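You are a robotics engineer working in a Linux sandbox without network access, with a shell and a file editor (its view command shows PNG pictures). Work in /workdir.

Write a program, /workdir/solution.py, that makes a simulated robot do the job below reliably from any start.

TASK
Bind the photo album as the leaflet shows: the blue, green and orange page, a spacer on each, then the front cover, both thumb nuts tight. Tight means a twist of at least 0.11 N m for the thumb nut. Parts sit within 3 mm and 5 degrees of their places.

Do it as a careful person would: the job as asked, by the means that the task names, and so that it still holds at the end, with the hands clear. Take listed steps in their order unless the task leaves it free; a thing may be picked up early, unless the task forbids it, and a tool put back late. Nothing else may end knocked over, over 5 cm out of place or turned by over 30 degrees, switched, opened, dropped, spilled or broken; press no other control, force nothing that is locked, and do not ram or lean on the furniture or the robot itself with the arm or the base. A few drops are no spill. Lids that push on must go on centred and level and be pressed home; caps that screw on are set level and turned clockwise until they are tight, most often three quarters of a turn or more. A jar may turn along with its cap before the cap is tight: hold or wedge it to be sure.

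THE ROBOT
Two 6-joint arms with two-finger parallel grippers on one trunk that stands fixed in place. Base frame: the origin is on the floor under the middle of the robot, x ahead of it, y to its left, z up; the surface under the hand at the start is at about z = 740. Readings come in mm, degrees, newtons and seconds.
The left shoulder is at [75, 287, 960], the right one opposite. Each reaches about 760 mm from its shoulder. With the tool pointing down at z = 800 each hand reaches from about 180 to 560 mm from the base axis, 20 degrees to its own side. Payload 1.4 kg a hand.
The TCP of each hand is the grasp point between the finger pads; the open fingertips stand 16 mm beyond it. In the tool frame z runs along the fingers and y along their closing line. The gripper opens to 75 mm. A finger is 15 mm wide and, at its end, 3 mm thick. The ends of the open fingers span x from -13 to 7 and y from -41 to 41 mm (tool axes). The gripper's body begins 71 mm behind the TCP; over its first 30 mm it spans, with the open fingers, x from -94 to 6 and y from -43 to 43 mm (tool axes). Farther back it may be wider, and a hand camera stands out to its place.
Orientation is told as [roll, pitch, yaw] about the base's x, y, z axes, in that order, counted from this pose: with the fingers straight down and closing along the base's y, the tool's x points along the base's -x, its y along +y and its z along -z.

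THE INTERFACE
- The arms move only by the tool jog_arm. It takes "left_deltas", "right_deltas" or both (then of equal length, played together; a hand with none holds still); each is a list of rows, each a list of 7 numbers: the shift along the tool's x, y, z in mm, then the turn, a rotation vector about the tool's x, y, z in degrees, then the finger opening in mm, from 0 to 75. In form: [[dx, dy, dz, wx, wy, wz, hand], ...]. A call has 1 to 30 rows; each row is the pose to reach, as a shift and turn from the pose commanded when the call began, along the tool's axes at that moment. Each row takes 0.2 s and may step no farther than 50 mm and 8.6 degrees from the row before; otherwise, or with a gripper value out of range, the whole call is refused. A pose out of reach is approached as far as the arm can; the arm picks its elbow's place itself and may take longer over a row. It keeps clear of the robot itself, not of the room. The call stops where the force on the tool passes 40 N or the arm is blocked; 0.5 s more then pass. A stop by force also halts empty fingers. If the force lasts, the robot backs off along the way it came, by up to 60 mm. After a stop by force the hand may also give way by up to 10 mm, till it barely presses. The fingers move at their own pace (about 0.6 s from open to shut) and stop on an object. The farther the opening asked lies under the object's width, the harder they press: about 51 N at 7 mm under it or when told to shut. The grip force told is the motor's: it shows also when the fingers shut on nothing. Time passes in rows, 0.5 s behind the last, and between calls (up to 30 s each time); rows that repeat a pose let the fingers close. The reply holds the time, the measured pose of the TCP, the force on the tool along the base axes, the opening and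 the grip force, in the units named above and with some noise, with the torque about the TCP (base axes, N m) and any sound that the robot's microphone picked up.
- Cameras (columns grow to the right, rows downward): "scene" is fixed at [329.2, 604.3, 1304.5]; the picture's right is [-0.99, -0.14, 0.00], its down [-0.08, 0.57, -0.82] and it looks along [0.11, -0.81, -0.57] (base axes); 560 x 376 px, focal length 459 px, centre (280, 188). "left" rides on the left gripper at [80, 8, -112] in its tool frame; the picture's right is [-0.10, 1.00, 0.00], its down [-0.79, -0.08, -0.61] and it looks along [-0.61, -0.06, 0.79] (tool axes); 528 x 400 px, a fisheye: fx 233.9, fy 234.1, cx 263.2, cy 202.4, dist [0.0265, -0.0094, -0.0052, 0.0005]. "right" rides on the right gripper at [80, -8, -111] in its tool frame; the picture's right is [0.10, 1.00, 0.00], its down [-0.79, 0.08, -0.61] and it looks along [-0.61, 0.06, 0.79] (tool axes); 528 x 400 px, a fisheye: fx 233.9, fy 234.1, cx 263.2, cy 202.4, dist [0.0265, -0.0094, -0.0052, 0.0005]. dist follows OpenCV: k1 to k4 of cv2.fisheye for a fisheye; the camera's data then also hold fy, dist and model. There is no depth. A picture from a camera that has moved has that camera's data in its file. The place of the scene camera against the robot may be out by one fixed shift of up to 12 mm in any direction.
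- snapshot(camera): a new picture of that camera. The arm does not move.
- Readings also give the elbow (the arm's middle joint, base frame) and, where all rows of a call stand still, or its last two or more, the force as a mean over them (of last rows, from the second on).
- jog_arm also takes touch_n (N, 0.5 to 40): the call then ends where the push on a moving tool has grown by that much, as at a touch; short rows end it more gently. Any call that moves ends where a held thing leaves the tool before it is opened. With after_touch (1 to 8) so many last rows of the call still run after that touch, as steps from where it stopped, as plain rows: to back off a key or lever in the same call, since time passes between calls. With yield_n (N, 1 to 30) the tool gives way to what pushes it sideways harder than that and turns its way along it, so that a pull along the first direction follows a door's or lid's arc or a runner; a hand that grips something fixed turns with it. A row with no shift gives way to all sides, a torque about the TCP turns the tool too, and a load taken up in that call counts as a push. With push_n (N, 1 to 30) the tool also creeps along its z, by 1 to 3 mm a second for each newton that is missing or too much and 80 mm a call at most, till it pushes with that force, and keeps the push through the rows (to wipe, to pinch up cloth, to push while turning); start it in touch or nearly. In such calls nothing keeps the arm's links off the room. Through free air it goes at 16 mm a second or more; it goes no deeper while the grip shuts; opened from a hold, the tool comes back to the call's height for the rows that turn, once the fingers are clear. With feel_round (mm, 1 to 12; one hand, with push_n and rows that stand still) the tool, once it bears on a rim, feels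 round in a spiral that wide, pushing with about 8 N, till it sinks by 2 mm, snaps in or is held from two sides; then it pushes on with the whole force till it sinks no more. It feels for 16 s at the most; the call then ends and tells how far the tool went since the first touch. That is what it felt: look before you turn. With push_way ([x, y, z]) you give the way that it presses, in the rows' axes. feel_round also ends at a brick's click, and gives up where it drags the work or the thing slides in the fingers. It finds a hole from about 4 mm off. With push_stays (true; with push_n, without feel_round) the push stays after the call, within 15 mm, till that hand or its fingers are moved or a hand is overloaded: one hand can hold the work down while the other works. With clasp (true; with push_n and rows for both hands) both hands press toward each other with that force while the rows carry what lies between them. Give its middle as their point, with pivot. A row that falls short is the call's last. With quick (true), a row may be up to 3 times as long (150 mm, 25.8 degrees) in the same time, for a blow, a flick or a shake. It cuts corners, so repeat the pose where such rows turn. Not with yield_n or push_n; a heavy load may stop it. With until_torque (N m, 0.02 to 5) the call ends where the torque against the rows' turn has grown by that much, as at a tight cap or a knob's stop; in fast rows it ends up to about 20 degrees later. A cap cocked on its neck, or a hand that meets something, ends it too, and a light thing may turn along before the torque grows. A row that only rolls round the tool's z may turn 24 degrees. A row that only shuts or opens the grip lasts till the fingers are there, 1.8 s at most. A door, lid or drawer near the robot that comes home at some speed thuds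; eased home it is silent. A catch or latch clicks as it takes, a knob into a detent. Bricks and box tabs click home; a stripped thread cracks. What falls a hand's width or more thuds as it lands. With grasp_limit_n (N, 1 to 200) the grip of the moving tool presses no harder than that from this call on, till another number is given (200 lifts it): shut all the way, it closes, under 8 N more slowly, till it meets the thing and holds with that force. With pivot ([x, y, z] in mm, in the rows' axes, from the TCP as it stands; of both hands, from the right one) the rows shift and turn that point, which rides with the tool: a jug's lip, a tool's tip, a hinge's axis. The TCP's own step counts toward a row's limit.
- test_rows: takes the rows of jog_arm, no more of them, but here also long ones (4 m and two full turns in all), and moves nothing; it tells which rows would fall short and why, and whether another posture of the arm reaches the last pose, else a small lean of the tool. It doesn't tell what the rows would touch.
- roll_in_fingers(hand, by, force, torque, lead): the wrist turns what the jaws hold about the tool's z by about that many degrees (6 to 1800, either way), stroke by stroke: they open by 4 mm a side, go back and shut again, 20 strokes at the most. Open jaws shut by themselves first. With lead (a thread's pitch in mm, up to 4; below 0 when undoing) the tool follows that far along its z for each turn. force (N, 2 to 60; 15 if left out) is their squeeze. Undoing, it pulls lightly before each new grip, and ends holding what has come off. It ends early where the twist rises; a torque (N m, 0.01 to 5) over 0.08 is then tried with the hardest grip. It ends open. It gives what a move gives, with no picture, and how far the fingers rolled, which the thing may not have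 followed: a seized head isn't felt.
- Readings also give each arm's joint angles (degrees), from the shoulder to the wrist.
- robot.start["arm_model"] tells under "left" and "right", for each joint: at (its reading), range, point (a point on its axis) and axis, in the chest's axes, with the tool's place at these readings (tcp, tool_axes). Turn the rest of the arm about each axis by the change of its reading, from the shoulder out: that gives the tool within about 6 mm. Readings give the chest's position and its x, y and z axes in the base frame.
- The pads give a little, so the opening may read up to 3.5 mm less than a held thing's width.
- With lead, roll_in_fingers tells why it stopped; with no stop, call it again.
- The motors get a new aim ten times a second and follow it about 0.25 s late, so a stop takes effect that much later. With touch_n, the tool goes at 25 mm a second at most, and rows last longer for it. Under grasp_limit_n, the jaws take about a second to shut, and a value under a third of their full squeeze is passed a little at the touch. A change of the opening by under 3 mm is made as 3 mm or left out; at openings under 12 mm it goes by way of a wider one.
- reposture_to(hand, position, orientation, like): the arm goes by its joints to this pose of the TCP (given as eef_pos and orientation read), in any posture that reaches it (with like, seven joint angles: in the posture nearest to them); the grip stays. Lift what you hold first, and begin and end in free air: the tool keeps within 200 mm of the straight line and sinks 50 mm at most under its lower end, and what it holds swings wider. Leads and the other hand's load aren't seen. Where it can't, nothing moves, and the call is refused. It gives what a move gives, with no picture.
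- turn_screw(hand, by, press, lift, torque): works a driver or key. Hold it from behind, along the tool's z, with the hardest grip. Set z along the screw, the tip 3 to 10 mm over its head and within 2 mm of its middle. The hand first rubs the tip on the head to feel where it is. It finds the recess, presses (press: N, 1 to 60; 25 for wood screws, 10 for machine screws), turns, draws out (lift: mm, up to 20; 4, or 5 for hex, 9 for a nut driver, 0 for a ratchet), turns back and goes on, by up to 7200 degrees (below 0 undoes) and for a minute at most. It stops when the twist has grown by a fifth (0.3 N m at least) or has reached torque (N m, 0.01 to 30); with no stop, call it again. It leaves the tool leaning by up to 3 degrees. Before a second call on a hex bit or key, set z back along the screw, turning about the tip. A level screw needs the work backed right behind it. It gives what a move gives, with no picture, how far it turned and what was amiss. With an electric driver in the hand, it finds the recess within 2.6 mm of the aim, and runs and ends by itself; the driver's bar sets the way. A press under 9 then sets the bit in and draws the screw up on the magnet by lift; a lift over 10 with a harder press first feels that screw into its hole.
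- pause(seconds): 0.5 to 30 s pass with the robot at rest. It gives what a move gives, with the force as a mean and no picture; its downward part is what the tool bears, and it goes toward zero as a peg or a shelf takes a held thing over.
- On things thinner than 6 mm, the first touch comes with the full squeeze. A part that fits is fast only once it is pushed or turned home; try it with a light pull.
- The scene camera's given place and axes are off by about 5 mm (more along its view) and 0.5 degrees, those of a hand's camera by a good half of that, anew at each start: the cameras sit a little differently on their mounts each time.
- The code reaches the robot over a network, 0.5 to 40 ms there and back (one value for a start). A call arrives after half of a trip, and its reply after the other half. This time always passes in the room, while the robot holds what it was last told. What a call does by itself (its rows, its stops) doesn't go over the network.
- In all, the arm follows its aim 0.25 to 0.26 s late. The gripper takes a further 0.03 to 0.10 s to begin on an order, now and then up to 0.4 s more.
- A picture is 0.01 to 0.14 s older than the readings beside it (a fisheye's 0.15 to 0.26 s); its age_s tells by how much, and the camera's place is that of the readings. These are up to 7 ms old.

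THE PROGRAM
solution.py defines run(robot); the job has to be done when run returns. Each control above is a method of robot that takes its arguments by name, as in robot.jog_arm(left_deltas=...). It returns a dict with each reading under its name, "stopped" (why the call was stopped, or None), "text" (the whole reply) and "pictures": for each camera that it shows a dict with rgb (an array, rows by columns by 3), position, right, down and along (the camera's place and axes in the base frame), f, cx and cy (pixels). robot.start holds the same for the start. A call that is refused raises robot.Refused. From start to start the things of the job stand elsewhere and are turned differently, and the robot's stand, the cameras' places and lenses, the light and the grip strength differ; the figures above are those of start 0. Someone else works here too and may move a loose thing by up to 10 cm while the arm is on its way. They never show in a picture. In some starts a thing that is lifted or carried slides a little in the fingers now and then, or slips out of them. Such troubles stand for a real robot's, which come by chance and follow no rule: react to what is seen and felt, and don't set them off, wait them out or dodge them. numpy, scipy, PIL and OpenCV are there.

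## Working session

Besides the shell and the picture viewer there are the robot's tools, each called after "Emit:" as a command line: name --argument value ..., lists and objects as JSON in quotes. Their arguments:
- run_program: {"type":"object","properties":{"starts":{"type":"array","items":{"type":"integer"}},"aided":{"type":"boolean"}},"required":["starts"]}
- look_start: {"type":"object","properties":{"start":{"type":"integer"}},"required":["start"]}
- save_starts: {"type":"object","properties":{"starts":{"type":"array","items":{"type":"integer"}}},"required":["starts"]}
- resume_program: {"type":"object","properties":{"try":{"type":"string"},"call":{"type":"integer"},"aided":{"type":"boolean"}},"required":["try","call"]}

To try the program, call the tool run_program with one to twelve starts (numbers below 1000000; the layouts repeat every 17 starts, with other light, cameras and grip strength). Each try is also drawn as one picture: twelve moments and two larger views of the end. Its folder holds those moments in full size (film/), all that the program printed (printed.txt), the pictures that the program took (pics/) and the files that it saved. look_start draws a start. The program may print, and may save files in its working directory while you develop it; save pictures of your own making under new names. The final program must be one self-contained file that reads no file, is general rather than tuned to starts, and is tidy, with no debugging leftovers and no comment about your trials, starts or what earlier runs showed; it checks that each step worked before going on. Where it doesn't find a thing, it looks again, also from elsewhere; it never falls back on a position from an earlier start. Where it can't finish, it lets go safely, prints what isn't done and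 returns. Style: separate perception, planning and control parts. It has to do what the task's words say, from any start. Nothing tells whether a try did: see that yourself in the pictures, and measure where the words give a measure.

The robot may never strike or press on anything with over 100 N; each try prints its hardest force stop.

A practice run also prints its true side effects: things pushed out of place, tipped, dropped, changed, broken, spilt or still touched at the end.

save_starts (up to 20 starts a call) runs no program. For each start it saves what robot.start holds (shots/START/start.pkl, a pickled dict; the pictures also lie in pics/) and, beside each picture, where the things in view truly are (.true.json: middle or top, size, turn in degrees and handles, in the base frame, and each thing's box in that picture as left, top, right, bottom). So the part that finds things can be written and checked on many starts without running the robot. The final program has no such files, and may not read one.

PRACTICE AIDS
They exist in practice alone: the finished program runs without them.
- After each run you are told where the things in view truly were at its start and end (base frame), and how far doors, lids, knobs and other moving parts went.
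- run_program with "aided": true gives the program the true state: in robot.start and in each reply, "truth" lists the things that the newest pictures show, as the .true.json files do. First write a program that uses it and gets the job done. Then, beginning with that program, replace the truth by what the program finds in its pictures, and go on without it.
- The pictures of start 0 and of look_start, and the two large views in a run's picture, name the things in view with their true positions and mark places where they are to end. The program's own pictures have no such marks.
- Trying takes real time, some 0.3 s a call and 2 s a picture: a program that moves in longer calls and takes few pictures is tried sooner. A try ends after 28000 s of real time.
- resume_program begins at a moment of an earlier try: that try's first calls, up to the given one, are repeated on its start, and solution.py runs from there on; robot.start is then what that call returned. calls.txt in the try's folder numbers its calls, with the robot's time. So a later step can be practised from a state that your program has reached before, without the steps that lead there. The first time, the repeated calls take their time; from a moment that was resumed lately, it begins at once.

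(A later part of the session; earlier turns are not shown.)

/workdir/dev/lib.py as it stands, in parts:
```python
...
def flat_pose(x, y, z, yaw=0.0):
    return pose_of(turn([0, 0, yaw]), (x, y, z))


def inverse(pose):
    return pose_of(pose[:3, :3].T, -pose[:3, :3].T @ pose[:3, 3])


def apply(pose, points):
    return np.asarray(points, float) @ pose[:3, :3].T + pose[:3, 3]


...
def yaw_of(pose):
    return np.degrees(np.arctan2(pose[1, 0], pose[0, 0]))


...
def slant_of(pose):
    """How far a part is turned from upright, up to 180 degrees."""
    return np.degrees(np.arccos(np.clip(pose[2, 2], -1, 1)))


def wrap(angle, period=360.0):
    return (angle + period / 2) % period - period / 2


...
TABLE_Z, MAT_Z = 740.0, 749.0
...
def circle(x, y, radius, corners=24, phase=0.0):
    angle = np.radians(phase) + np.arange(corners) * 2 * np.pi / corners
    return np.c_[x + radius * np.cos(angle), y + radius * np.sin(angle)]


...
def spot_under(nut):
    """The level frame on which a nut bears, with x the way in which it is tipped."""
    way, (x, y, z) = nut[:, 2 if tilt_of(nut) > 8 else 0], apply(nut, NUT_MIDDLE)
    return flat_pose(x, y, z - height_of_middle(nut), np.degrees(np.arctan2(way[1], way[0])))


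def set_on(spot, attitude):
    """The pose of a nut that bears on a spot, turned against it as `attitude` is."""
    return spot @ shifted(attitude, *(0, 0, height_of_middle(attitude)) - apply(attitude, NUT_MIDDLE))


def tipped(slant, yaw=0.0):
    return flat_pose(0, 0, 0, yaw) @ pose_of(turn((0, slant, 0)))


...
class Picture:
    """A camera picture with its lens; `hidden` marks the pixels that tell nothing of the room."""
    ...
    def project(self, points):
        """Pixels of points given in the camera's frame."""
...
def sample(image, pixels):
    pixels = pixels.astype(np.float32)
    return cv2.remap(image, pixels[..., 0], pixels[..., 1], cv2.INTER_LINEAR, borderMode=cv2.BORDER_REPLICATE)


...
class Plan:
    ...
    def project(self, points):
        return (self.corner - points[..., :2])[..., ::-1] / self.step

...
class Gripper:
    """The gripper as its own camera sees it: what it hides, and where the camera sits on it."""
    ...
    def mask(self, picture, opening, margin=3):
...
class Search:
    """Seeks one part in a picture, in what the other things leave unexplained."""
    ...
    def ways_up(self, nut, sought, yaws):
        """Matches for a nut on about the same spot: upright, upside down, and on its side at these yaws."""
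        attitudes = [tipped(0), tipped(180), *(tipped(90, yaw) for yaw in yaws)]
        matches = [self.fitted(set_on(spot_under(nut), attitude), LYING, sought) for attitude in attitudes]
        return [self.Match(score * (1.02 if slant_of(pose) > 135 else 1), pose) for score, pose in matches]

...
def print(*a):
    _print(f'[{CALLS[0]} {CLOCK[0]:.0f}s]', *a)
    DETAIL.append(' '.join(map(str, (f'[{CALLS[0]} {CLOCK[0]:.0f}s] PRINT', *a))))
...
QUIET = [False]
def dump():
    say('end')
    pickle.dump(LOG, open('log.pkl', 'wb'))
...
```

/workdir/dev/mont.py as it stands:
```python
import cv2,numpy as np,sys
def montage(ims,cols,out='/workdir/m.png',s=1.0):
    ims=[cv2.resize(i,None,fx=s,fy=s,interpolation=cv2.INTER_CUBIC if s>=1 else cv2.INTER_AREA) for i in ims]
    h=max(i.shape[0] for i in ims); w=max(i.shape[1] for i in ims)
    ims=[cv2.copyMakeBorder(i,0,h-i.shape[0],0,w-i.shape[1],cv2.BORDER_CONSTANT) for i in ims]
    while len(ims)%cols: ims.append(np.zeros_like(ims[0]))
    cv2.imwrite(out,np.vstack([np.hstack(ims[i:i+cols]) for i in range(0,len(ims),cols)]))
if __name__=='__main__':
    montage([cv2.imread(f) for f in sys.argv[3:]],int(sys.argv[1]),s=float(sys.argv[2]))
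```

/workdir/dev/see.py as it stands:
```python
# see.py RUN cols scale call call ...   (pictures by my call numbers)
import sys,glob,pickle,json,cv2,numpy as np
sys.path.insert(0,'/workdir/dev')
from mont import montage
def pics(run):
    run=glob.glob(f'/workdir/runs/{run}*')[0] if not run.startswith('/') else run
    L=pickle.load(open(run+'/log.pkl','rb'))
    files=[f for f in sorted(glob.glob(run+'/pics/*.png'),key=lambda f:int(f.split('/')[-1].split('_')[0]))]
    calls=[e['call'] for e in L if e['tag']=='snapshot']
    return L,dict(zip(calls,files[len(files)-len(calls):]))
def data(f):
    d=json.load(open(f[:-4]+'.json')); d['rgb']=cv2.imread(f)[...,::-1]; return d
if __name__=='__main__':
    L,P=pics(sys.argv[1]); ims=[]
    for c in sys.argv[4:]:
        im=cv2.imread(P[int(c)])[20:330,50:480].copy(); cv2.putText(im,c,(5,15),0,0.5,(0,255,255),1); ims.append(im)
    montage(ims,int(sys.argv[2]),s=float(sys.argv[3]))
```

View /workdir/m.png

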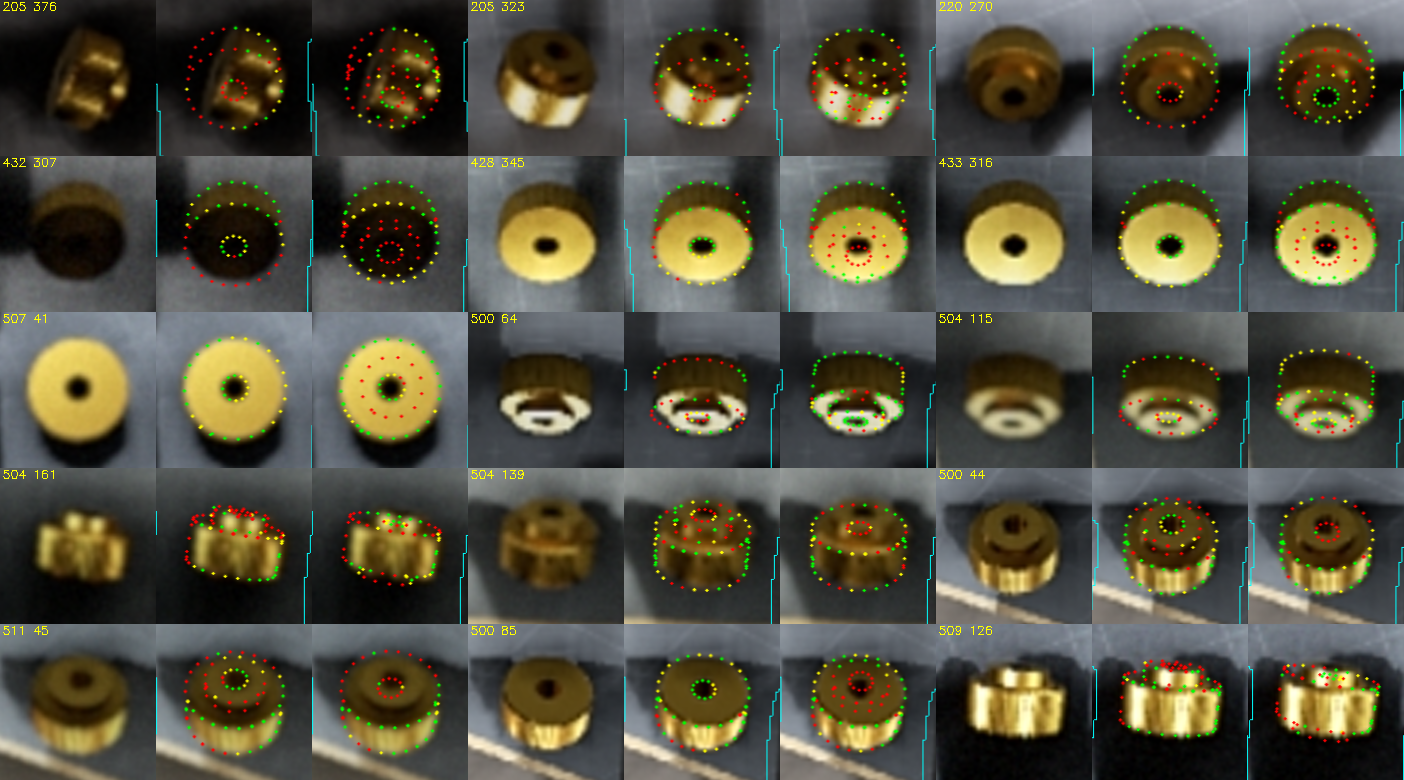

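```bash
cd /workdir/dev; export OMP_NUM_THREADS=1 OPENBLAS_NUM_THREADS=1; cat > t90.py <<'E'
from load import *
import see
QUIET[0]=True
def hole(p,camera,pose):
    to_camera=inverse(camera)@pose; z=12 if to_camera[:3,2]@to_camera[:3,3]<0 else 0
    inner,outer=(sample(p.rgb,p.project(apply(to_camera,np.insert(circle(0,0,r),2,z,1)))[None])[0].sum(1) for r in (1.5,3.8))
    return 1-(inner.mean()+10)/(np.percentile(outer,20)+10)
D=[]
for d in pickle.load(open('close.pkl','rb')):
    if d['lean']>37 or d['lean']<-30: continue
    sl=round(slant_of(d['pose'])); 
    if d['tag']=='021_start205' and d['call']>=323: sl=-1
    if d['tag']=='021_start220' and d['call']==270: sl=180
    p=Picture(see.data(d['file'])); Gripper(d['mount']).mask(p,d['opening']); D.append((d['tag'][:3]+d['tag'][-4:]+':%d'%d['call'],round(d['lean']),sl,p,d['camera'],d['others'],d['name'],d['pose']))
for i,d in enumerate(pickle.load(open('tumb.pkl','rb'))):
    if d['height']>100 or d['slant']!=180: continue
    p=Picture(d['data']); p.hidden=d['hidden']; D.append(('S%d'%i,0,180,p,d['camera'],d['others'],d['name'],set_on(flat_pose(*d['centre'][:2],MAT_Z),tipped(180))))
out=[]
for tag,lean,sl,p,cam,others,name,pose in D[int(sys.argv[1])::2]:
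    S=Search(p,cam,others,name); M=S.ways_up(pose,False,range(0,360,30) if sl in (90,-1) else range(0,360,90))
    out.append((tag,lean,sl,[(m.score,hole(p,cam,m.pose),round(slant_of(m.pose)),round(wrap(yaw_of(spot_under(m.pose))-yaw_of(spot_under(pose))))) for m in M]))
pickle.dump(out,open(f'w{sys.argv[1]}.pkl','wb'))
E
(python t90.py 0 &  python t90.py 1; wait); cat > t91.py <<'E'
import pickle,numpy as np
R=pickle.load(open('w0.pkl','rb'))+pickle.load(open('w1.pkl','rb'))
for w in (0,0.2,0.4,0.7):
    print('w',w); G={0:[],90:[],180:[]}
    for tag,lean,sl,M in R:
        if sl<0: continue
        sc=[(s+w*np.clip(h,0,1))*(s>0) for s,h,_,_ in M]; ok=[a==sl and (sl!=90 or abs(y)<45) for _,_,a,y in M]
        G[sl].append((round(max(s for s,o in zip(sc,ok) if o)-max(s for s,o in zip(sc,ok) if not o),2),tag if sl!=90 else f'{tag}@{lean}'))
    for k,v in G.items(): v.sort(); print('  ',k,len(v),' '.join(f'{a}({b})' for a,b in v[:7]),'med',v[len(v)//2][0])
for tag,lean,sl,M in R:
    if sl<0: print(tag,sorted([(round(s+0.4*max(0,h),2),a,y) for s,h,a,y in M])[::-1][:4])
E
python t91.py
```

```text
w 0
   0 100 0.0(033t432:307) 0.04(033t428:345) 0.04(033t431:328) 0.04(033t432:223) 0.04(033t432:238) 0.05(029t414:221) 0.06(021t210:347) med 0.12
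   90 13 -0.07(035t504:161@-21) -0.04(035t504:46@0) -0.04(035t511:45@21) -0.03(035t504:139@0) -0.02(035t500:44@21) 0.02(035t509:126@-21) 0.02(035t509:62@-21) med 0.02
   180 19 0.04(021t220:270) 0.05(S100) 0.06(S43) 0.08(S64) 0.08(S82) 0.09(035t504:115) 0.09(S8) med 0.11
w 0.2
   0 100 0.09(033t431:328) 0.09(033t432:307) 0.13(029t414:306) 0.15(021t210:347) 0.15(031t422:223) 0.15(033t432:223) 0.17(029t414:221) med 0.27
   90 13 -0.07(035t504:161@-21) -0.01(035t504:139@0) -0.01(035t504:46@0) 0.02(035t509:62@-21) 0.07(035t511:45@21) 0.08(035t509:126@-21) 0.09(035t500:44@21) med 0.09
   180 19 0.07(S100) 0.08(S43) 0.11(S64) 0.12(S8) 0.13(021t220:270) 0.13(S101) 0.15(035t504:115) med 0.15
w 0.4
   0 100 0.13(033t431:328) 0.17(029t414:306) 0.18(033t432:307) 0.21(033t427:194) 0.23(021t210:347) 0.24(031t422:223) 0.26(033t432:223) med 0.41
   90 13 -0.07(035t504:161@-21) 0.01(035t504:46@0) 0.02(035t504:139@0) 0.02(035t509:62@-21) 0.1(035t504:73@0) 0.13(035t509:126@-21) 0.15(035t507:108@21) med 0.15
   180 19 0.09(S100) 0.11(S43) 0.14(S64) 0.14(S8) 0.16(S101) 0.18(S44) 0.18(S85) med 0.22
w 0.7
   0 100 0.2(033t431:328) 0.23(033t427:194) 0.24(029t414:306) 0.31(033t432:307) 0.37(021t210:347) 0.38(031t422:223) 0.38(031t422:359) med 0.63
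   90 13 -0.06(035t504:161@-21) 0.02(035t509:62@-21) 0.05(035t504:46@0) 0.06(035t504:139@0) 0.11(035t504:73@0) 0.15(035t507:108@21) 0.2(035t504:95@-21) med 0.2
   180 19 0.11(S100) 0.15(S43) 0.18(S64) 0.18(S8) 0.21(S101) 0.22(S65) 0.22(S85) med 0.27
021t205:366 [(np.float64(1.66), 90, -23), (np.float64(1.41), 90, 161), (np.float64(1.37), 90, 26), (np.float64(1.34), 90, -3)]
021t205:391 [(np.float64(1.42), 90, 142), (np.float64(1.41), 90, -29), (np.float64(1.22), 90, 175), (np.float64(1.17), 90, -3)]
021t205:323 [(np.float64(1.88), 90, -27), (np.float64(1.59), 90, 154), (np.float64(1.48), 180, 180), (np.float64(1.44), 0, 0)]
021t205:376 [(np.float64(1.25), 90, 119), (np.float64(1.24), 90, 92), (np.float64(1.21), 90, -12), (np.float64(1.21), 90, -51)]
021t205:402 [(np.float64(1.74), 90, -28), (np.float64(1.46), 90, 156), (np.float64(1.39), 90, -154), (np.float64(1.32), 90, 122)]
```

```bash
cd /workdir/dev; grep -l -E "seek.pkl|drops.pkl" *.py | tr '\n' ' '; echo; ls -t t7*.py t6*.py | head -5; cat mkdrops2.py | head -30; for f in $(grep -l "drops.pkl" t*.py | tail -1) $(grep -l "seek.pkl" t*.py | tail -2); do echo "## $f"; cat $f; done
```

```text
mkdrops.py mkdrops2.py t51.py t52.py t53.py t72.py 
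t71.py
t70.py
t69.py
t68.py
t67.py
from ana import *
cases=[]
for run in sorted(glob.glob('/workdir/runs/019*')+glob.glob('/workdir/runs/02[1-9]*')):
    try: L,P=pics(run)
    except Exception: continue
    if not any('truth' in e.get('reply',{}) for e in L): continue
    TB=[t for x in L if x['tag']=='jog' for t in x['reply']['truth'] if 'board' in t['name']][0]
    known={}; held=None
    for i,d in enumerate(L):
        if d['tag']=='look':
            known.update(d['poses']); held=d['held'] or next((n for n in d['stats'] if n!='back'),held)
        slip=d['tag']=='jog' and 'left the tool' in (d['reply']['stopped'] or '')
        if d['tag']!='drop' and not slip: continue
        name=d.get('name',held); last=d['pose'] if not slip else pose_of(known[name][:3,:3],d['pose'][:3,3]-(0,0,15)); seen=[]
        for k in range(i+1,len(L)):
            e=L[k]
            if e['tag']=='drop' or e['tag']=='look' and e['held']: break
            if e['tag']!='look' or e['stats'] or e['call'] in seen or e['room'][1]<0.4: continue
            if len(seen)>=(8 if '216' in run else 3): break
            T=next((x['reply']['truth'] for x in L[k:] if x['tag']=='jog'),None)
            B=true_pose(TB); B[2,3]=749; M=e['poses']['board']@inverse(B)
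            others={o:e['poses'].get(o,known.get(o,e['poses']['board']@flat_pose(*KIT[o]))) for o in KIT if o!=name}
            mine=[(t,M@true_pose(t)) for t in T if WORD[kind_of(name)] in t['name']]
            twins=[p for o,p in others.items() if WORD[kind_of(o)]==WORD[kind_of(name)]]
            for tw in twins:
                j=[j for j,(t,p) in enumerate(mine) if np.linalg.norm((p-tw)[:3,3])<7]
                if j: mine.pop(j[0])
            if not mine: continue
            t,p=min(mine,key=lambda m:np.linalg.norm((m[1]-last)[:2,3]))
            seen.append(e['call'])
## t53.py
from ana import *
C=pickle.load(open('drops.pkl','rb'))
def pic_of(c):
    pic=Picture(data(c['file'])); Gripper(c['mount']).mask(pic,c['opening']); return pic
def novelty(picture,drawing):
    def features(rgb): return np.dstack([hues(rgb),np.log(cv2.GaussianBlur(rgb.sum(2),(0,0),0.8)+30)])
    seen,drawn=features(picture.rgb),features(drawing.rgb)
    known=(picture.hidden==0)&(drawing.ids[1::3,1::3]>0)
    seen=seen-np.median((seen-drawn)[known],axis=0)
    best=np.inf
    for dy in (-2,0,2):
        for dx in (-2,0,2):
            d=np.roll(drawn,(dy,dx),(0,1)); odd=seen-d
            far=(odd[...,:2]**2).sum(2)/(0.05+0.25*np.linalg.norm(d[...,:2],axis=2))**2+(odd[...,2]/np.where(odd[...,2]>0,0.45,0.8))**2
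            best=np.minimum(best,far)
    return (1-np.exp(-0.5*best))*(picture.hidden==0)
if __name__=='__main__':
    ims=[]
    for lab in sys.argv[1:]:
        c=next(c for c in C if c['label']==lab); pic=pic_of(c)
        N=novelty(pic,Drawing(pic,c['camera'],c['others']))
        im=np.hstack([pic.rgb[60:300,20:510,::-1],np.dstack([N[60:300,20:510]*255]*3)]).astype(np.uint8).copy(); cv2.putText(im,lab,(5,15),0,0.5,(0,255,255),1); ims.append(im)
    montage(ims,2,s=1)
## t52.py
import pickle,sys,numpy as np
R=pickle.load(open('seek.pkl','rb')); f=lambda v:' '.join(f'{x:.2f}' if abs(x)<1.01 else f'{x:.0f}' for x in v)
ok=0; G=[]
for label,name,n,tilt,res,out,dt,shown in R:
    good=[o for o in out if o[1]<4]; bad=[o for o in out if o[1]>=15 and o[0][0]>=10]
    key=lambda o:o[0][1]+o[0][3]+o[0][4]
    g=max(good,key=key) if good else None; b=max(bad,key=key) if bad else None
    fine=res is not None and np.linalg.norm(res[0])<3.5
    ok+=fine
    if not fine or 'all' in sys.argv: print(label,name,'vis' if shown else 'HID','t',tilt,'|',None if res is None else (res[0].round().tolist(),round(res[1]),round(res[2])),'| good',None if g is None else f(g[0]),'| bad',None if b is None else (f(b[0]),round(b[1])),f'{dt:.0f}s')
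print(ok,'of',len(R))
## t72.py
from t53 import *
import multiprocessing as mp
R={r[0]:r for r in pickle.load(open('seek.pkl','rb'))}
def feats(rgb,w):
    l=brightness(rgb); return np.dstack([hues(rgb),w*(l-cv2.GaussianBlur(l,(0,0),4))])
def one(c):
    name=c['name']; pic=pic_of(c); out=R[c['label']][5]; key=lambda o:o[0][1]+o[0][3]
    u0=pic.project(apply(inverse(c['camera']),c['centre'])); rows=[]; seen=[]
    without=Drawing(pic,c['camera'],c['others']).lit_like(pic); ws=(0,0.15,0.3)
    for o in sorted(out,key=key,reverse=True):
        if o[0][0]<PROOFS[kind_of(name)].count or o[0][1]<0.4 or o[0][3]<0.5: continue
        u=pic.project(apply(inverse(c['camera'])@o[3],(0,0,c['height']/2)))
        good=o[1]<3.5; bad=np.linalg.norm(u-u0)>25
        if not(good or bad) or any(np.linalg.norm((o[3]-p)[:3,3])<10 for p in seen): continue
        seen.append(o[3]); d=Drawing(pic,c['camera'],{**c['others'],name:o[3]}).lit_like(pic); area=d.area_of(name)
        around=(pic.hidden==0)&(distance_to(area)<2+0.2*np.sqrt(area.sum()))
        rgb=without_glare(pic.rgb,distance_to(area)<3) if kind_of(name)=='nut' else pic.rgb
        g=[]
        for w in ws:
            S,A,B=(feats(x,w)[around] for x in (rgb,d.rgb,without.rgb)); S,A,B=(x-x.mean(0) for x in (S,A,B))
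            g+=[cosine(S,A,0.01),cosine(S,A,0.01)-cosine(S,B,0.01),cosine(S-B,A-B,0.01)]
        rows.append((c['label'],kind_of(name),good,np.r_[o[0],g]))
    return rows
if __name__=='__main__':
    cv2.setNumThreads(0)
    rows=sum(mp.Pool(2).map(one,[c for c in C if c['label'] in R],1),[]); pickle.dump(rows,open('gain.pkl','wb'))
```

```bash
cd /workdir/dev; ls; wc -l p*.py; cat build.py
```

```text
D.pkl
G.pkl
ana.py
ba.py
bench.pkl
bench.py
body.pkl
build.py
cal.pkl
close.pkl
cmp20.py
detail.txt
drops.pkl
drops_old.pkl
e1.py
e2.py
e3.py
e4.py
e5.py
e6.py
ed.py
explore1.py
explore2.py
explore3.py
fing.py
fing2.py
fr.pkl
gain.pkl
geo0.py
lib.py
load.py
main.py
mkbench.py
mkdrops.py
mkdrops2.py
mont.py
o1.txt
o2.txt
o3.txt
old
p1_geom.py
p2_model.py
p3_vision.py
p3_world.py
p4_kin.py
p5_plan.py
p6_arm.py
p7_job.py
plans_v19.txt
see.py
see2.py
seek.pkl
seek_base.pkl
seek_v22a.pkl
slides.pkl
sumr.sh
t1.py
t10.py
t11.py
t12.py
t13.py
t14.py
t15.py
t16.py
t2.py
t20.py
t21.py
t22.py
t23.py
t24.py
t25.py
t26.py
t27.py
t28.py
t29.py
t3.py
t30.py
t31.py
t32.py
t33.py
t34.py
t35.py
t36.py
t37.py
t38.py
t39.py
t4.py
t40.py
t41.py
t42.py
t43.py
t44.py
t45.py
t46.py
t47.py
t48.py
t49.py
t5.py
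t50.py
t51.py
t52.py
t53.py
t54.py
t55.py
t56.py
t57.py
t58.py
t59.py
t6.py
t60.py
t61.py
t62.py
t63.py
t64.py
t65.py
t66.py
t67.py
t68.py
t69.py
t7.py
t70.py
t71.py
t72.py
t73.py
t74.py
t75.py
t76.py
t77.py
t78.py
t79.py
t8.py
t80.py
t81.py
t82.py
t83.py
t84.py
t85.py
t86.py
t87.py
t88.py
t89.py
t9.py
t90.py
t91.py
tips.pkl
trace.py
tumb.pkl
w0.pkl
w1.pkl
x1.py
x10.py
x11.py
x12.py
x13.py
x2.py
x3.py
x4.py
x5.py
x6.py
x7.py
x8.py
x9.py
xlib.py
xlib2.py
xlib3.py
    93 p1_geom.py
   280 p2_model.py
   411 p3_vision.py
   310 p3_world.py
   100 p4_kin.py
   255 p5_plan.py
   148 p6_arm.py
   416 p7_job.py
  2013 total
import glob,sys,re
# build.py [main file]  -> dev build ; build.py final -> tidy build
src=''.join(open(f).read() for f in sorted(glob.glob('/workdir/dev/p[0-9]_*.py')))
if sys.argv[1]=='final':
    src=''.join(l for l in src.splitlines(True) if not l.rstrip().endswith('# dev'))
else:
    src+='\n\n'+open('/workdir/dev/trace.py').read()+'\n\n'+open('/workdir/dev/'+sys.argv[1]).read()
compile(src,'s','exec')
open('/workdir/solution.py','w').write(src)
```

```bash
cd /workdir/dev; cat p7_job.py
```

```text
# ======================================================================
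# Control: the job
# ======================================================================

class Job:
    ATTEMPTS = 10
    VIEW_HEIGHT = 170.0
    TWIST = 0.2  # N m; well over what counts as tight, since the reading is coarse

    def __init__(self, robot):
        self.robot = robot
        self.arms = [Arm(robot, 'left'), Arm(robot, 'right')]
        self.scene = Scene()
        self.tried, self.searches = {name: [] for name in ALBUM}, dict.fromkeys(KIT, 0)
        self.turned = {'nut1': 0.0, 'nut2': 0.0}

    # ---- the order of work

    def steps(self):
        """(what is to be done, the method that tries it once and tells whether it is done, its subject)"""
        steps = [('find the kit', self.find_kit, None)]
        steps += [(f'calibrate the {arm.side} hand', self.calibrate, arm) for arm in self.arms]
        for name in ALBUM:
            steps.append((f'put on {name}', self.put_on, name))
            if kind_of(name) == 'nut':
                steps.append((f'tighten {name}', self.tighten, name))
        return steps + [('try nut1 once more', self.tighten, 'nut1')]

    def run(self, steps):
        while steps and self.persist(*steps[0]):
            steps.pop(0)
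            checkpoint(self, len(steps))  # dev
        for arm in sorted(self.arms, key=lambda arm: arm is not self.arm):
            try:
                arm.park()
            except Trouble as trouble:
                print(f'Could not park: {trouble}')
        print('Not done: ' + ', '.join(step[0] for step in steps) if steps else 'The album is bound.')

    def persist(self, what, method, subject):
        for _ in range(self.ATTEMPTS):
            say('=====', what)  # dev
            try:
                if method(subject):
                    return True
            except (Trouble, np.linalg.LinAlgError, cv2.error) as trouble:
                print(f'Trying to {what}: {trouble}')
                self.let_go()
        return False

    def let_go(self):
        """Frees the working hand and lifts it clear; a part in mid-air is put down first."""
        arm, scene = self.arm, self.scene
        try:
            arm.set_grip(arm.grip)
            scene.follow(arm)
            if scene.held and arm.opening > 6 and not scene.on_posts(scene.held):
                arm.rise()
                self.put_down(nearest_rest(arm, scene), guided=False)
        except Trouble as trouble:
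            print(f'Putting down: {trouble}')
        if scene.held:
            scene.follow(arm)
            scene.unsure.add(scene.held)
            scene.held = None
        try:
            arm.set_grip(min(75.0, max(arm.grip, arm.opening + 12)))
            arm.rise()
        except Trouble as trouble:
            print(f'Letting go: {trouble}')

    # ---- looking

    def use(self, arm):
        for other in self.arms:
            if other is not arm:
                other.park()
        self.arm = arm
        return arm

    def view(self, arms, point, height):
        arm, tool = plan_view(arms, point, height)
        self.use(arm).grip = 75.0
        arm.move(raised(arm.pose), raised(tool), tool)

    def look(self, name=None, spread=LYING, posts=False):
        """Takes and gives a picture, which has to bear out the part named and any large one that is held."""
        scene = self.scene
        if scene.held and self.arm.opening < 6:
            raise Trouble(f'{scene.held} has left the fingers')
        spreads = {} if name is None else {name: spread}
        needed = [*spreads, *scene.watched()]
        if posts:
            spreads['back'] = BETWEEN_BLOCKS
            needed += ['back'] if scene.held and not scene.stacked else []
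        picture = self.arm.picture()
        for missing in scene.update(picture, self.arm, spreads, needed).intersection(needed):
            scene.unsure.add(missing)
            raise Trouble(f'{missing} is not where it should be')
        return picture

    def find_kit(self, _):
        """Places the board by the pictures of the start, or else by new ones."""
        boards = {}
        for arm in self.arms:
            picture, opening = arm.first_view
            arm.gripper.mask(picture, opening, margin=8)
            board = find_board(picture, picture.told_pose, self.scene.layout())
            if board is not None:
                boards[arm] = board
        if not boards:
            return self.find_board()
        mean = np.mean([(*board[:2, 3], MAT_Z, yaw_of(board)) for board in boards.values()], axis=0)
        self.scene.place_board(flat_pose(*mean))
        for arm, board in boards.items():
            arm.bias.learn(arm.joints, flat_pose(*mean) @ inverse(board) @ arm.camera, arm.gripper.mount)
        return True

    def find_board(self):
        for point in ((430, 0), (400, -160), (400, 160), (520, 0)):
            self.view(self.arms, point, 220.0)
            board = find_board(self.arm.picture(), self.arm.camera, self.scene.layout())
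            if board is not None:
                self.scene.place_board(board)
                self.scene.unsure = set(self.scene.poses) - {'board', *self.scene.stacked}
                return True
        raise Trouble('the board is not in view')

    def calibrate(self, arm):
        """Surveys the kit with a hand's camera, and measures how that camera sits by the fingers in its pictures."""
        scene = self.scene
        self.make_sure('board')
        self.view([arm], scene.poses['back'][:3, 3] + (50, 0, 0), self.VIEW_HEIGHT)
        survey = arm.picture()
        scene.unsure &= scene.update(survey, arm, dict.fromkeys(scene.unsure, LYING), sought=True)
        views = [arm.first_view, (survey, arm.opening)]
        self.view([arm], scene.poses['back'][:3, 3], 75.0)
        for opening in (75.0, 40.0, 20.0):
            arm.set_grip(opening)
            views.append((arm.picture(), arm.opening))
        share = arm.gripper.calibrate(views)
        say('calibration', share, difference(arm.gripper.mount, arm.gripper.told_mount))  # dev
        if share < 0.4:
            arm.gripper.mount = arm.gripper.told_mount
            raise Trouble('the fingers do not show clearly')
        self.look()
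        return True

    def make_sure(self, name):
        """Seeks a thing from several sides, unless its place is known."""
        scene = self.scene
        if name not in scene.unsure:
            return
        if name == 'board':
            self.find_board()
            return
        self.searches[name] += 1
        for point in search_points(scene, name, self.searches[name] - 1):
            try:
                self.view(self.arms, point, self.VIEW_HEIGHT - 30)
            except Trouble as trouble:
                print(f'Looking for {name}: {trouble}')
                continue
            picture = self.arm.picture()
            scene.update(picture, self.arm, {})
            if scene.seek(picture, self.arm.camera, name):
                return
        raise Trouble(f'{name} is nowhere in view')

    # ---- moving the parts

    def put_on(self, name):
        scene = self.scene
        for thing in ('board', 'back', name):
            self.make_sure(thing)
        if tumbled(name, scene.poses[name]):
            carry = plan_tipping(self.arms, scene, name)
            say('tipping', carry.arm.side, carry.cost, 'from', slant_of(scene.poses[name]), 'to', slant_of(carry.end), carry.end[:3, 3])  # dev
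            self.use(carry.arm)
            self.take(name, carry.grasp)
            self.put_down(carry.end)
            return False
        if not scene.in_place(name):
            carry, direct = plan_carry(self.arms, scene, name, self.tried[name])
            self.tried[name].append(carry)
            say('carry', carry.arm.side, carry.cost, 'direct' if direct else 'relay', carry.end[:3, 3], yaw_of(carry.end), 'lean', tilt_of(carry.grasp), 'heading', heading_of(scene.poses[name] @ carry.grasp), heading_of(carry.end @ carry.grasp))  # dev
            self.use(carry.arm)
            self.take(name, carry.grasp)
            if not direct:
                self.put_down(carry.end)
                self.tried[name].clear()
                return False
            self.thread(inverse(scene.goal(name)) @ carry.end)
        if scene.in_place(name) and kind_of(name) != 'nut':
            scene.stacked.append(name)
        return scene.in_place(name)

    def reach_for(self, name, tool):
        """Brings the open fingers round a part, by sight: first to above the pose that `tool` gives, then down.
        If something low props them up there, they may grip a little higher, unless the part is a nut."""
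        arm, spread = self.arm, self.scene.spread_at_rest(name)
        via = [raised(arm.pose), raised(tool())]
        for above, tolerance in ((25.0, 4.5), (0.0, 1.5)):
            for _ in range(4):
                arm.settle(shifted(tool(), z=above), via)
                self.look(name, spread)
                via, miss = (), difference(arm.pose, shifted(tool(), z=above))
                say('grasp miss', miss)  # dev
                propped = arm.force[2] > 1.5 and 0 < miss[2] < 4.5 and kind_of(name) != 'nut'
                if np.abs(miss[:2 if propped else 3]).max() < tolerance:
                    break
            else:
                raise Trouble(f'the fingers do not get round {name}')

    def take(self, name, grasp):
        arm, scene, kind = self.arm, self.scene, kind_of(name)
        width = HANDLES[kind].width
        cramped = hindered(Relief(scene.without(name)), kind, scene.poses[name] @ grasp, FINGER_ROOM)
        arm.grip = width + (LEAST_ROOM if cramped and not scene.on_posts(name) else FINGER_ROOM)
        self.reach_for(name, lambda: scene.poses[name] @ grasp)
        arm.set_grip(0.0)
        say('closed', arm.opening)  # dev
        if not width - 5 < arm.opening < width + 1.5:
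            scene.unsure.add(name)
            raise Trouble(f'the grip on {name} is {arm.opening:.0f} mm wide')
        self.look(None if kind == 'nut' else name, scene.spread_at_rest(name))
        scene.hold(name, arm)

    def holding(self, pose):
        """The tool's pose that brings the held part to a pose."""
        return pose @ inverse(self.scene.in_hand)

    def bring_over(self, pose):
        """Carries the held part, level and high over all else, and comes down to a pose in free air."""
        arm, scene, tool = self.arm, self.scene, self.holding(pose)
        arm.rise()
        scene.follow(arm)
        here = scene.poses[scene.held]
        level = raised(self.holding(flat_pose(*here[:3, 3], yaw_of(here))))
        askew = tilt_of(here) > 8 and kind_of(scene.held) != 'nut'
        start = level if askew and arm.bias.strain(level) < np.inf else raised(arm.pose)
        arm.settle(tool, via=[start, raised(tool)])

    def release(self, pose, spread):
        """Opens the fingers, lifts the hand, and looks whether the part lies at the pose."""
        arm, scene, name = self.arm, self.scene, self.scene.held
        arm.set_grip(HANDLES[kind_of(name)].width + 14)
        scene.held, scene.poses[name] = None, pose
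        arm.rise()
        self.look(name, spread, posts=spread is THREADED)

    def put_down(self, place, guided=True):
        self.bring_over(shifted(place, z=8))
        if guided:
            self.look()
        self.arm.sink(self.holding(shifted(place, z=-1)))
        name = self.scene.held
        self.release(Relief(self.scene.without(name)).rest(kind_of(name), place), LYING)

    def thread(self, way_round):
        """Puts the held part on the posts, slides it home and lets go; a nut gets its first quarter turn."""
        arm, scene, name = self.arm, self.scene, self.scene.held

        def target(height):
            return shifted(scene.goal(name) @ way_round, z=height)

        if not scene.on_posts(name):
            self.start_on_posts(target, POST_TOP - ALBUM[name][2])
        if kind_of(name) == 'nut':
            pressed = target(THREAD_START - 1)
            arm.move(*[self.holding(pressed @ flat_pose(0, 0, 0, -turned)) for turned in range(15, 91, 15)])
            self.turned[name] = 0.0
            self.release(target(THREAD_START), THREADED)
        else:
            self.slide_down(target)
            self.release(target(0.0), THREADED)
        say('placed', hole_misses(kind_of(name), scene.poses[name], scene.goal(name)).ravel())  # dev

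    def start_on_posts(self, target, tips):
        """Sets the held part's holes over the posts' tips by sight, and lowers it on to them."""
        arm, scene, name = self.arm, self.scene, self.scene.held
        for reach in (2.5, 3.0, 3.5):
            self.bring_over(shifted(target(tips + 10), *step_aside(scene, kind_of(name), self.holding(target(0)))))
            picture = self.look(posts=True)
            slide = scene.slide_of_nut(picture, arm.camera) if kind_of(name) == 'nut' else 0.0
            say('slide', slide)  # dev
            if slide > 4.5:
                scene.hold(name, arm, lower=slide)
                raise Trouble(f'{name} has slid in the fingers')
            for _ in range(4):
                arm.settle(self.holding(target(tips + 3)))
                self.look()
                misses = hole_misses(kind_of(name), scene.poses[name], target(tips))
                say('holes', misses.ravel(), 'slid', difference(scene.in_hand, scene.as_gripped))  # dev
                if np.linalg.norm(misses[:, :2], axis=1).max() < 0.8:
                    break
            arm.sink(self.holding(target(tips - 5)), pace=1.0)
            self.look()
            say('in', hole_misses(kind_of(name), scene.poses[name], target(tips)).ravel())  # dev
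            self.feel_for_posts(target(tips - 4), reach)
            if scene.on_posts(name):
                return
            if kind_of(name) == 'nut' and self.held_by_post():
                scene.hold(name, arm, lower=scene.height(name) - THREAD_START)
                return
        raise Trouble(f'{name} does not go on')

    def feel_for_posts(self, pose, reach):
        """Wiggles a part that stands on the tips. Pressing makes the arm stray, which a second go allows for."""
        scene, name, stray = self.scene, self.scene.held, np.zeros(2)
        for _ in range(2):
            if not scene.on_posts(name):
                self.wiggle(shifted(pose, *-stray), reach)
                self.look()
                stray = hole_misses(kind_of(name), scene.poses[name], pose).mean(0)[:2].clip(-3, 3)
                say('in after wiggle', hole_misses(kind_of(name), scene.poses[name], shifted(pose, z=4)).ravel())  # dev

    def held_by_post(self):
        """Draws the held nut sideways and tells whether the post holds it back. A nut that has slid down in the
        fingers seems to stand on the tip when it is on, and lifting it then would lift the album."""
        scene = self.scene
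        before = scene.poses[scene.held]
        self.arm.move(self.holding(shifted(before, *scene.poses['back'][:3, :3] @ (0, -14, 0))), pace=2.0)
        self.look()
        say('TUG', difference(scene.poses[scene.held], before), self.arm.force)  # dev
        return np.linalg.norm(difference(scene.poses[scene.held], before)[:2]) < 4.0

    def slide_down(self, target):
        """Lowers the held part along the posts in short steps, and works it loose where it catches."""
        arm, scene, name = self.arm, self.scene, self.scene.held
        catches = 0
        while scene.height(name) > 1.2:
            wanted = max(-1.5, scene.height(name) - 12)
            arm.sink(self.holding(target(wanted)))
            scene.follow(arm)
            if wanted < 0 or scene.height(name) > wanted + 3.5:
                self.look()
            say('down', wanted, hole_misses(kind_of(name), scene.poses[name], target(0)).ravel(), arm.force)  # dev
            if scene.height(name) > max(1.2, wanted + 3.5):
                catches += 1
                if catches > 5:
                    raise Trouble(f'{name} sticks on the posts')
                self.wiggle(target(max(-2.0, scene.height(name) - 4)), 2.5 + 0.5 * catches)
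                self.look()
                say('CAUGHT', catches, hole_misses(kind_of(name), scene.poses[name], target(0)).ravel())  # dev

    def wiggle(self, pose, reach):
        """Moves the held part to and fro about a pose that lies a little deeper than it has got."""
        phases = np.linspace(0, 4 * np.pi, 25)
        steps = [(reach * np.sin(a), reach * np.sin(1.5 * a), 0, 0, 0, 0.4 * reach * np.sin(2.5 * a)) for a in phases]
        self.arm.send(self.arm.aims_for([self.holding(nudged(pose, np.array(step))) for step in steps]))

    # ---- tightening

    def tighten(self, name):
        scene = self.scene
        for thing in ('board', 'back', name):
            self.make_sure(thing)
        if not scene.on_posts(name):
            self.put_on(name)
            return False
        turning = plan_turning(self.arms, scene.goal(name))
        say('turning', turning.arm.side, turning.lean, turning.first, turning.last)  # dev
        arm = self.use(turning.arm)
        arm.grip = HANDLES['nut'].width + FINGER_ROOM
        self.reach_for(name, lambda: turning.tool(turning.first))
        tight = self.screw(name, turning)
        arm.set_grip(HANDLES['nut'].width + 12)
        arm.rise()
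        scene.poses[name] = shifted(scene.goal(name), z=max(0.0, 1 - self.turned[name] / NUT_RUN) * THREAD_START)
        self.look(name, THREADED)
        say('nut', tight, self.turned[name], hole_misses('nut', scene.poses[name], scene.goal(name)).ravel())  # dev
        return tight and (scene.height(name) < 2.0 or self.turned[name] > 0.8 * NUT_RUN)

    def screw(self, name, turning):
        """Runs a nut down with quick strokes, and pulls it up slowly once it resists; tells if it got tight."""
        arm, width = self.arm, HANDLES['nut'].width
        resists = True
        for _ in range(40):
            if not resists:
                stroke = turning.arc(turning.first, turning.last, 18)
                resists = arm.swing(stroke, 0.0, expected='torque', until_torque=0.12)
                say('stroke', resists, heading_of(arm.pose), arm.opening, arm.twist, truth_of('nut'))  # dev
            elif self.pull_up(turning):
                return True
            else:
                resists = False
            self.turned[name] += turning.first - heading_of(arm.pose)
            if not width - 5 < arm.opening < width + 1.5:
                raise Trouble('the fingers have lost the nut')
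            arm.swing(turning.arc(heading_of(arm.pose), turning.first, 22), width + 10)
        return False

    def pull_up(self, turning):
        """Turns a nut in small steps till the twist, less that of the empty hand, is enough or shows it loose."""
        arm, idle, twists = self.arm, [], []
        for heading in (turning.first - 6, turning.first - 12):
            arm.move(turning.tool(heading))
            idle.append(arm.twist)
        arm.set_grip(0.0)
        for heading in np.arange(turning.first - 20, turning.last, -8):
            arm.move(turning.tool(heading))
            twists.append(arm.twist - np.mean(idle))
            if len(twists) > 1 and min(twists[-2:]) > self.TWIST - 0.04 and np.mean(twists[-2:]) > self.TWIST:
                say('tight', np.array(idle), np.array(twists))  # dev
                return True
            if len(twists) > 4 and np.mean(twists[-3:]) < 0.06:
                break
        say('loose', np.array(idle), np.array(twists))  # dev
        return False


def run(robot):
    job = Job(robot)
    job.run(job.steps())
```

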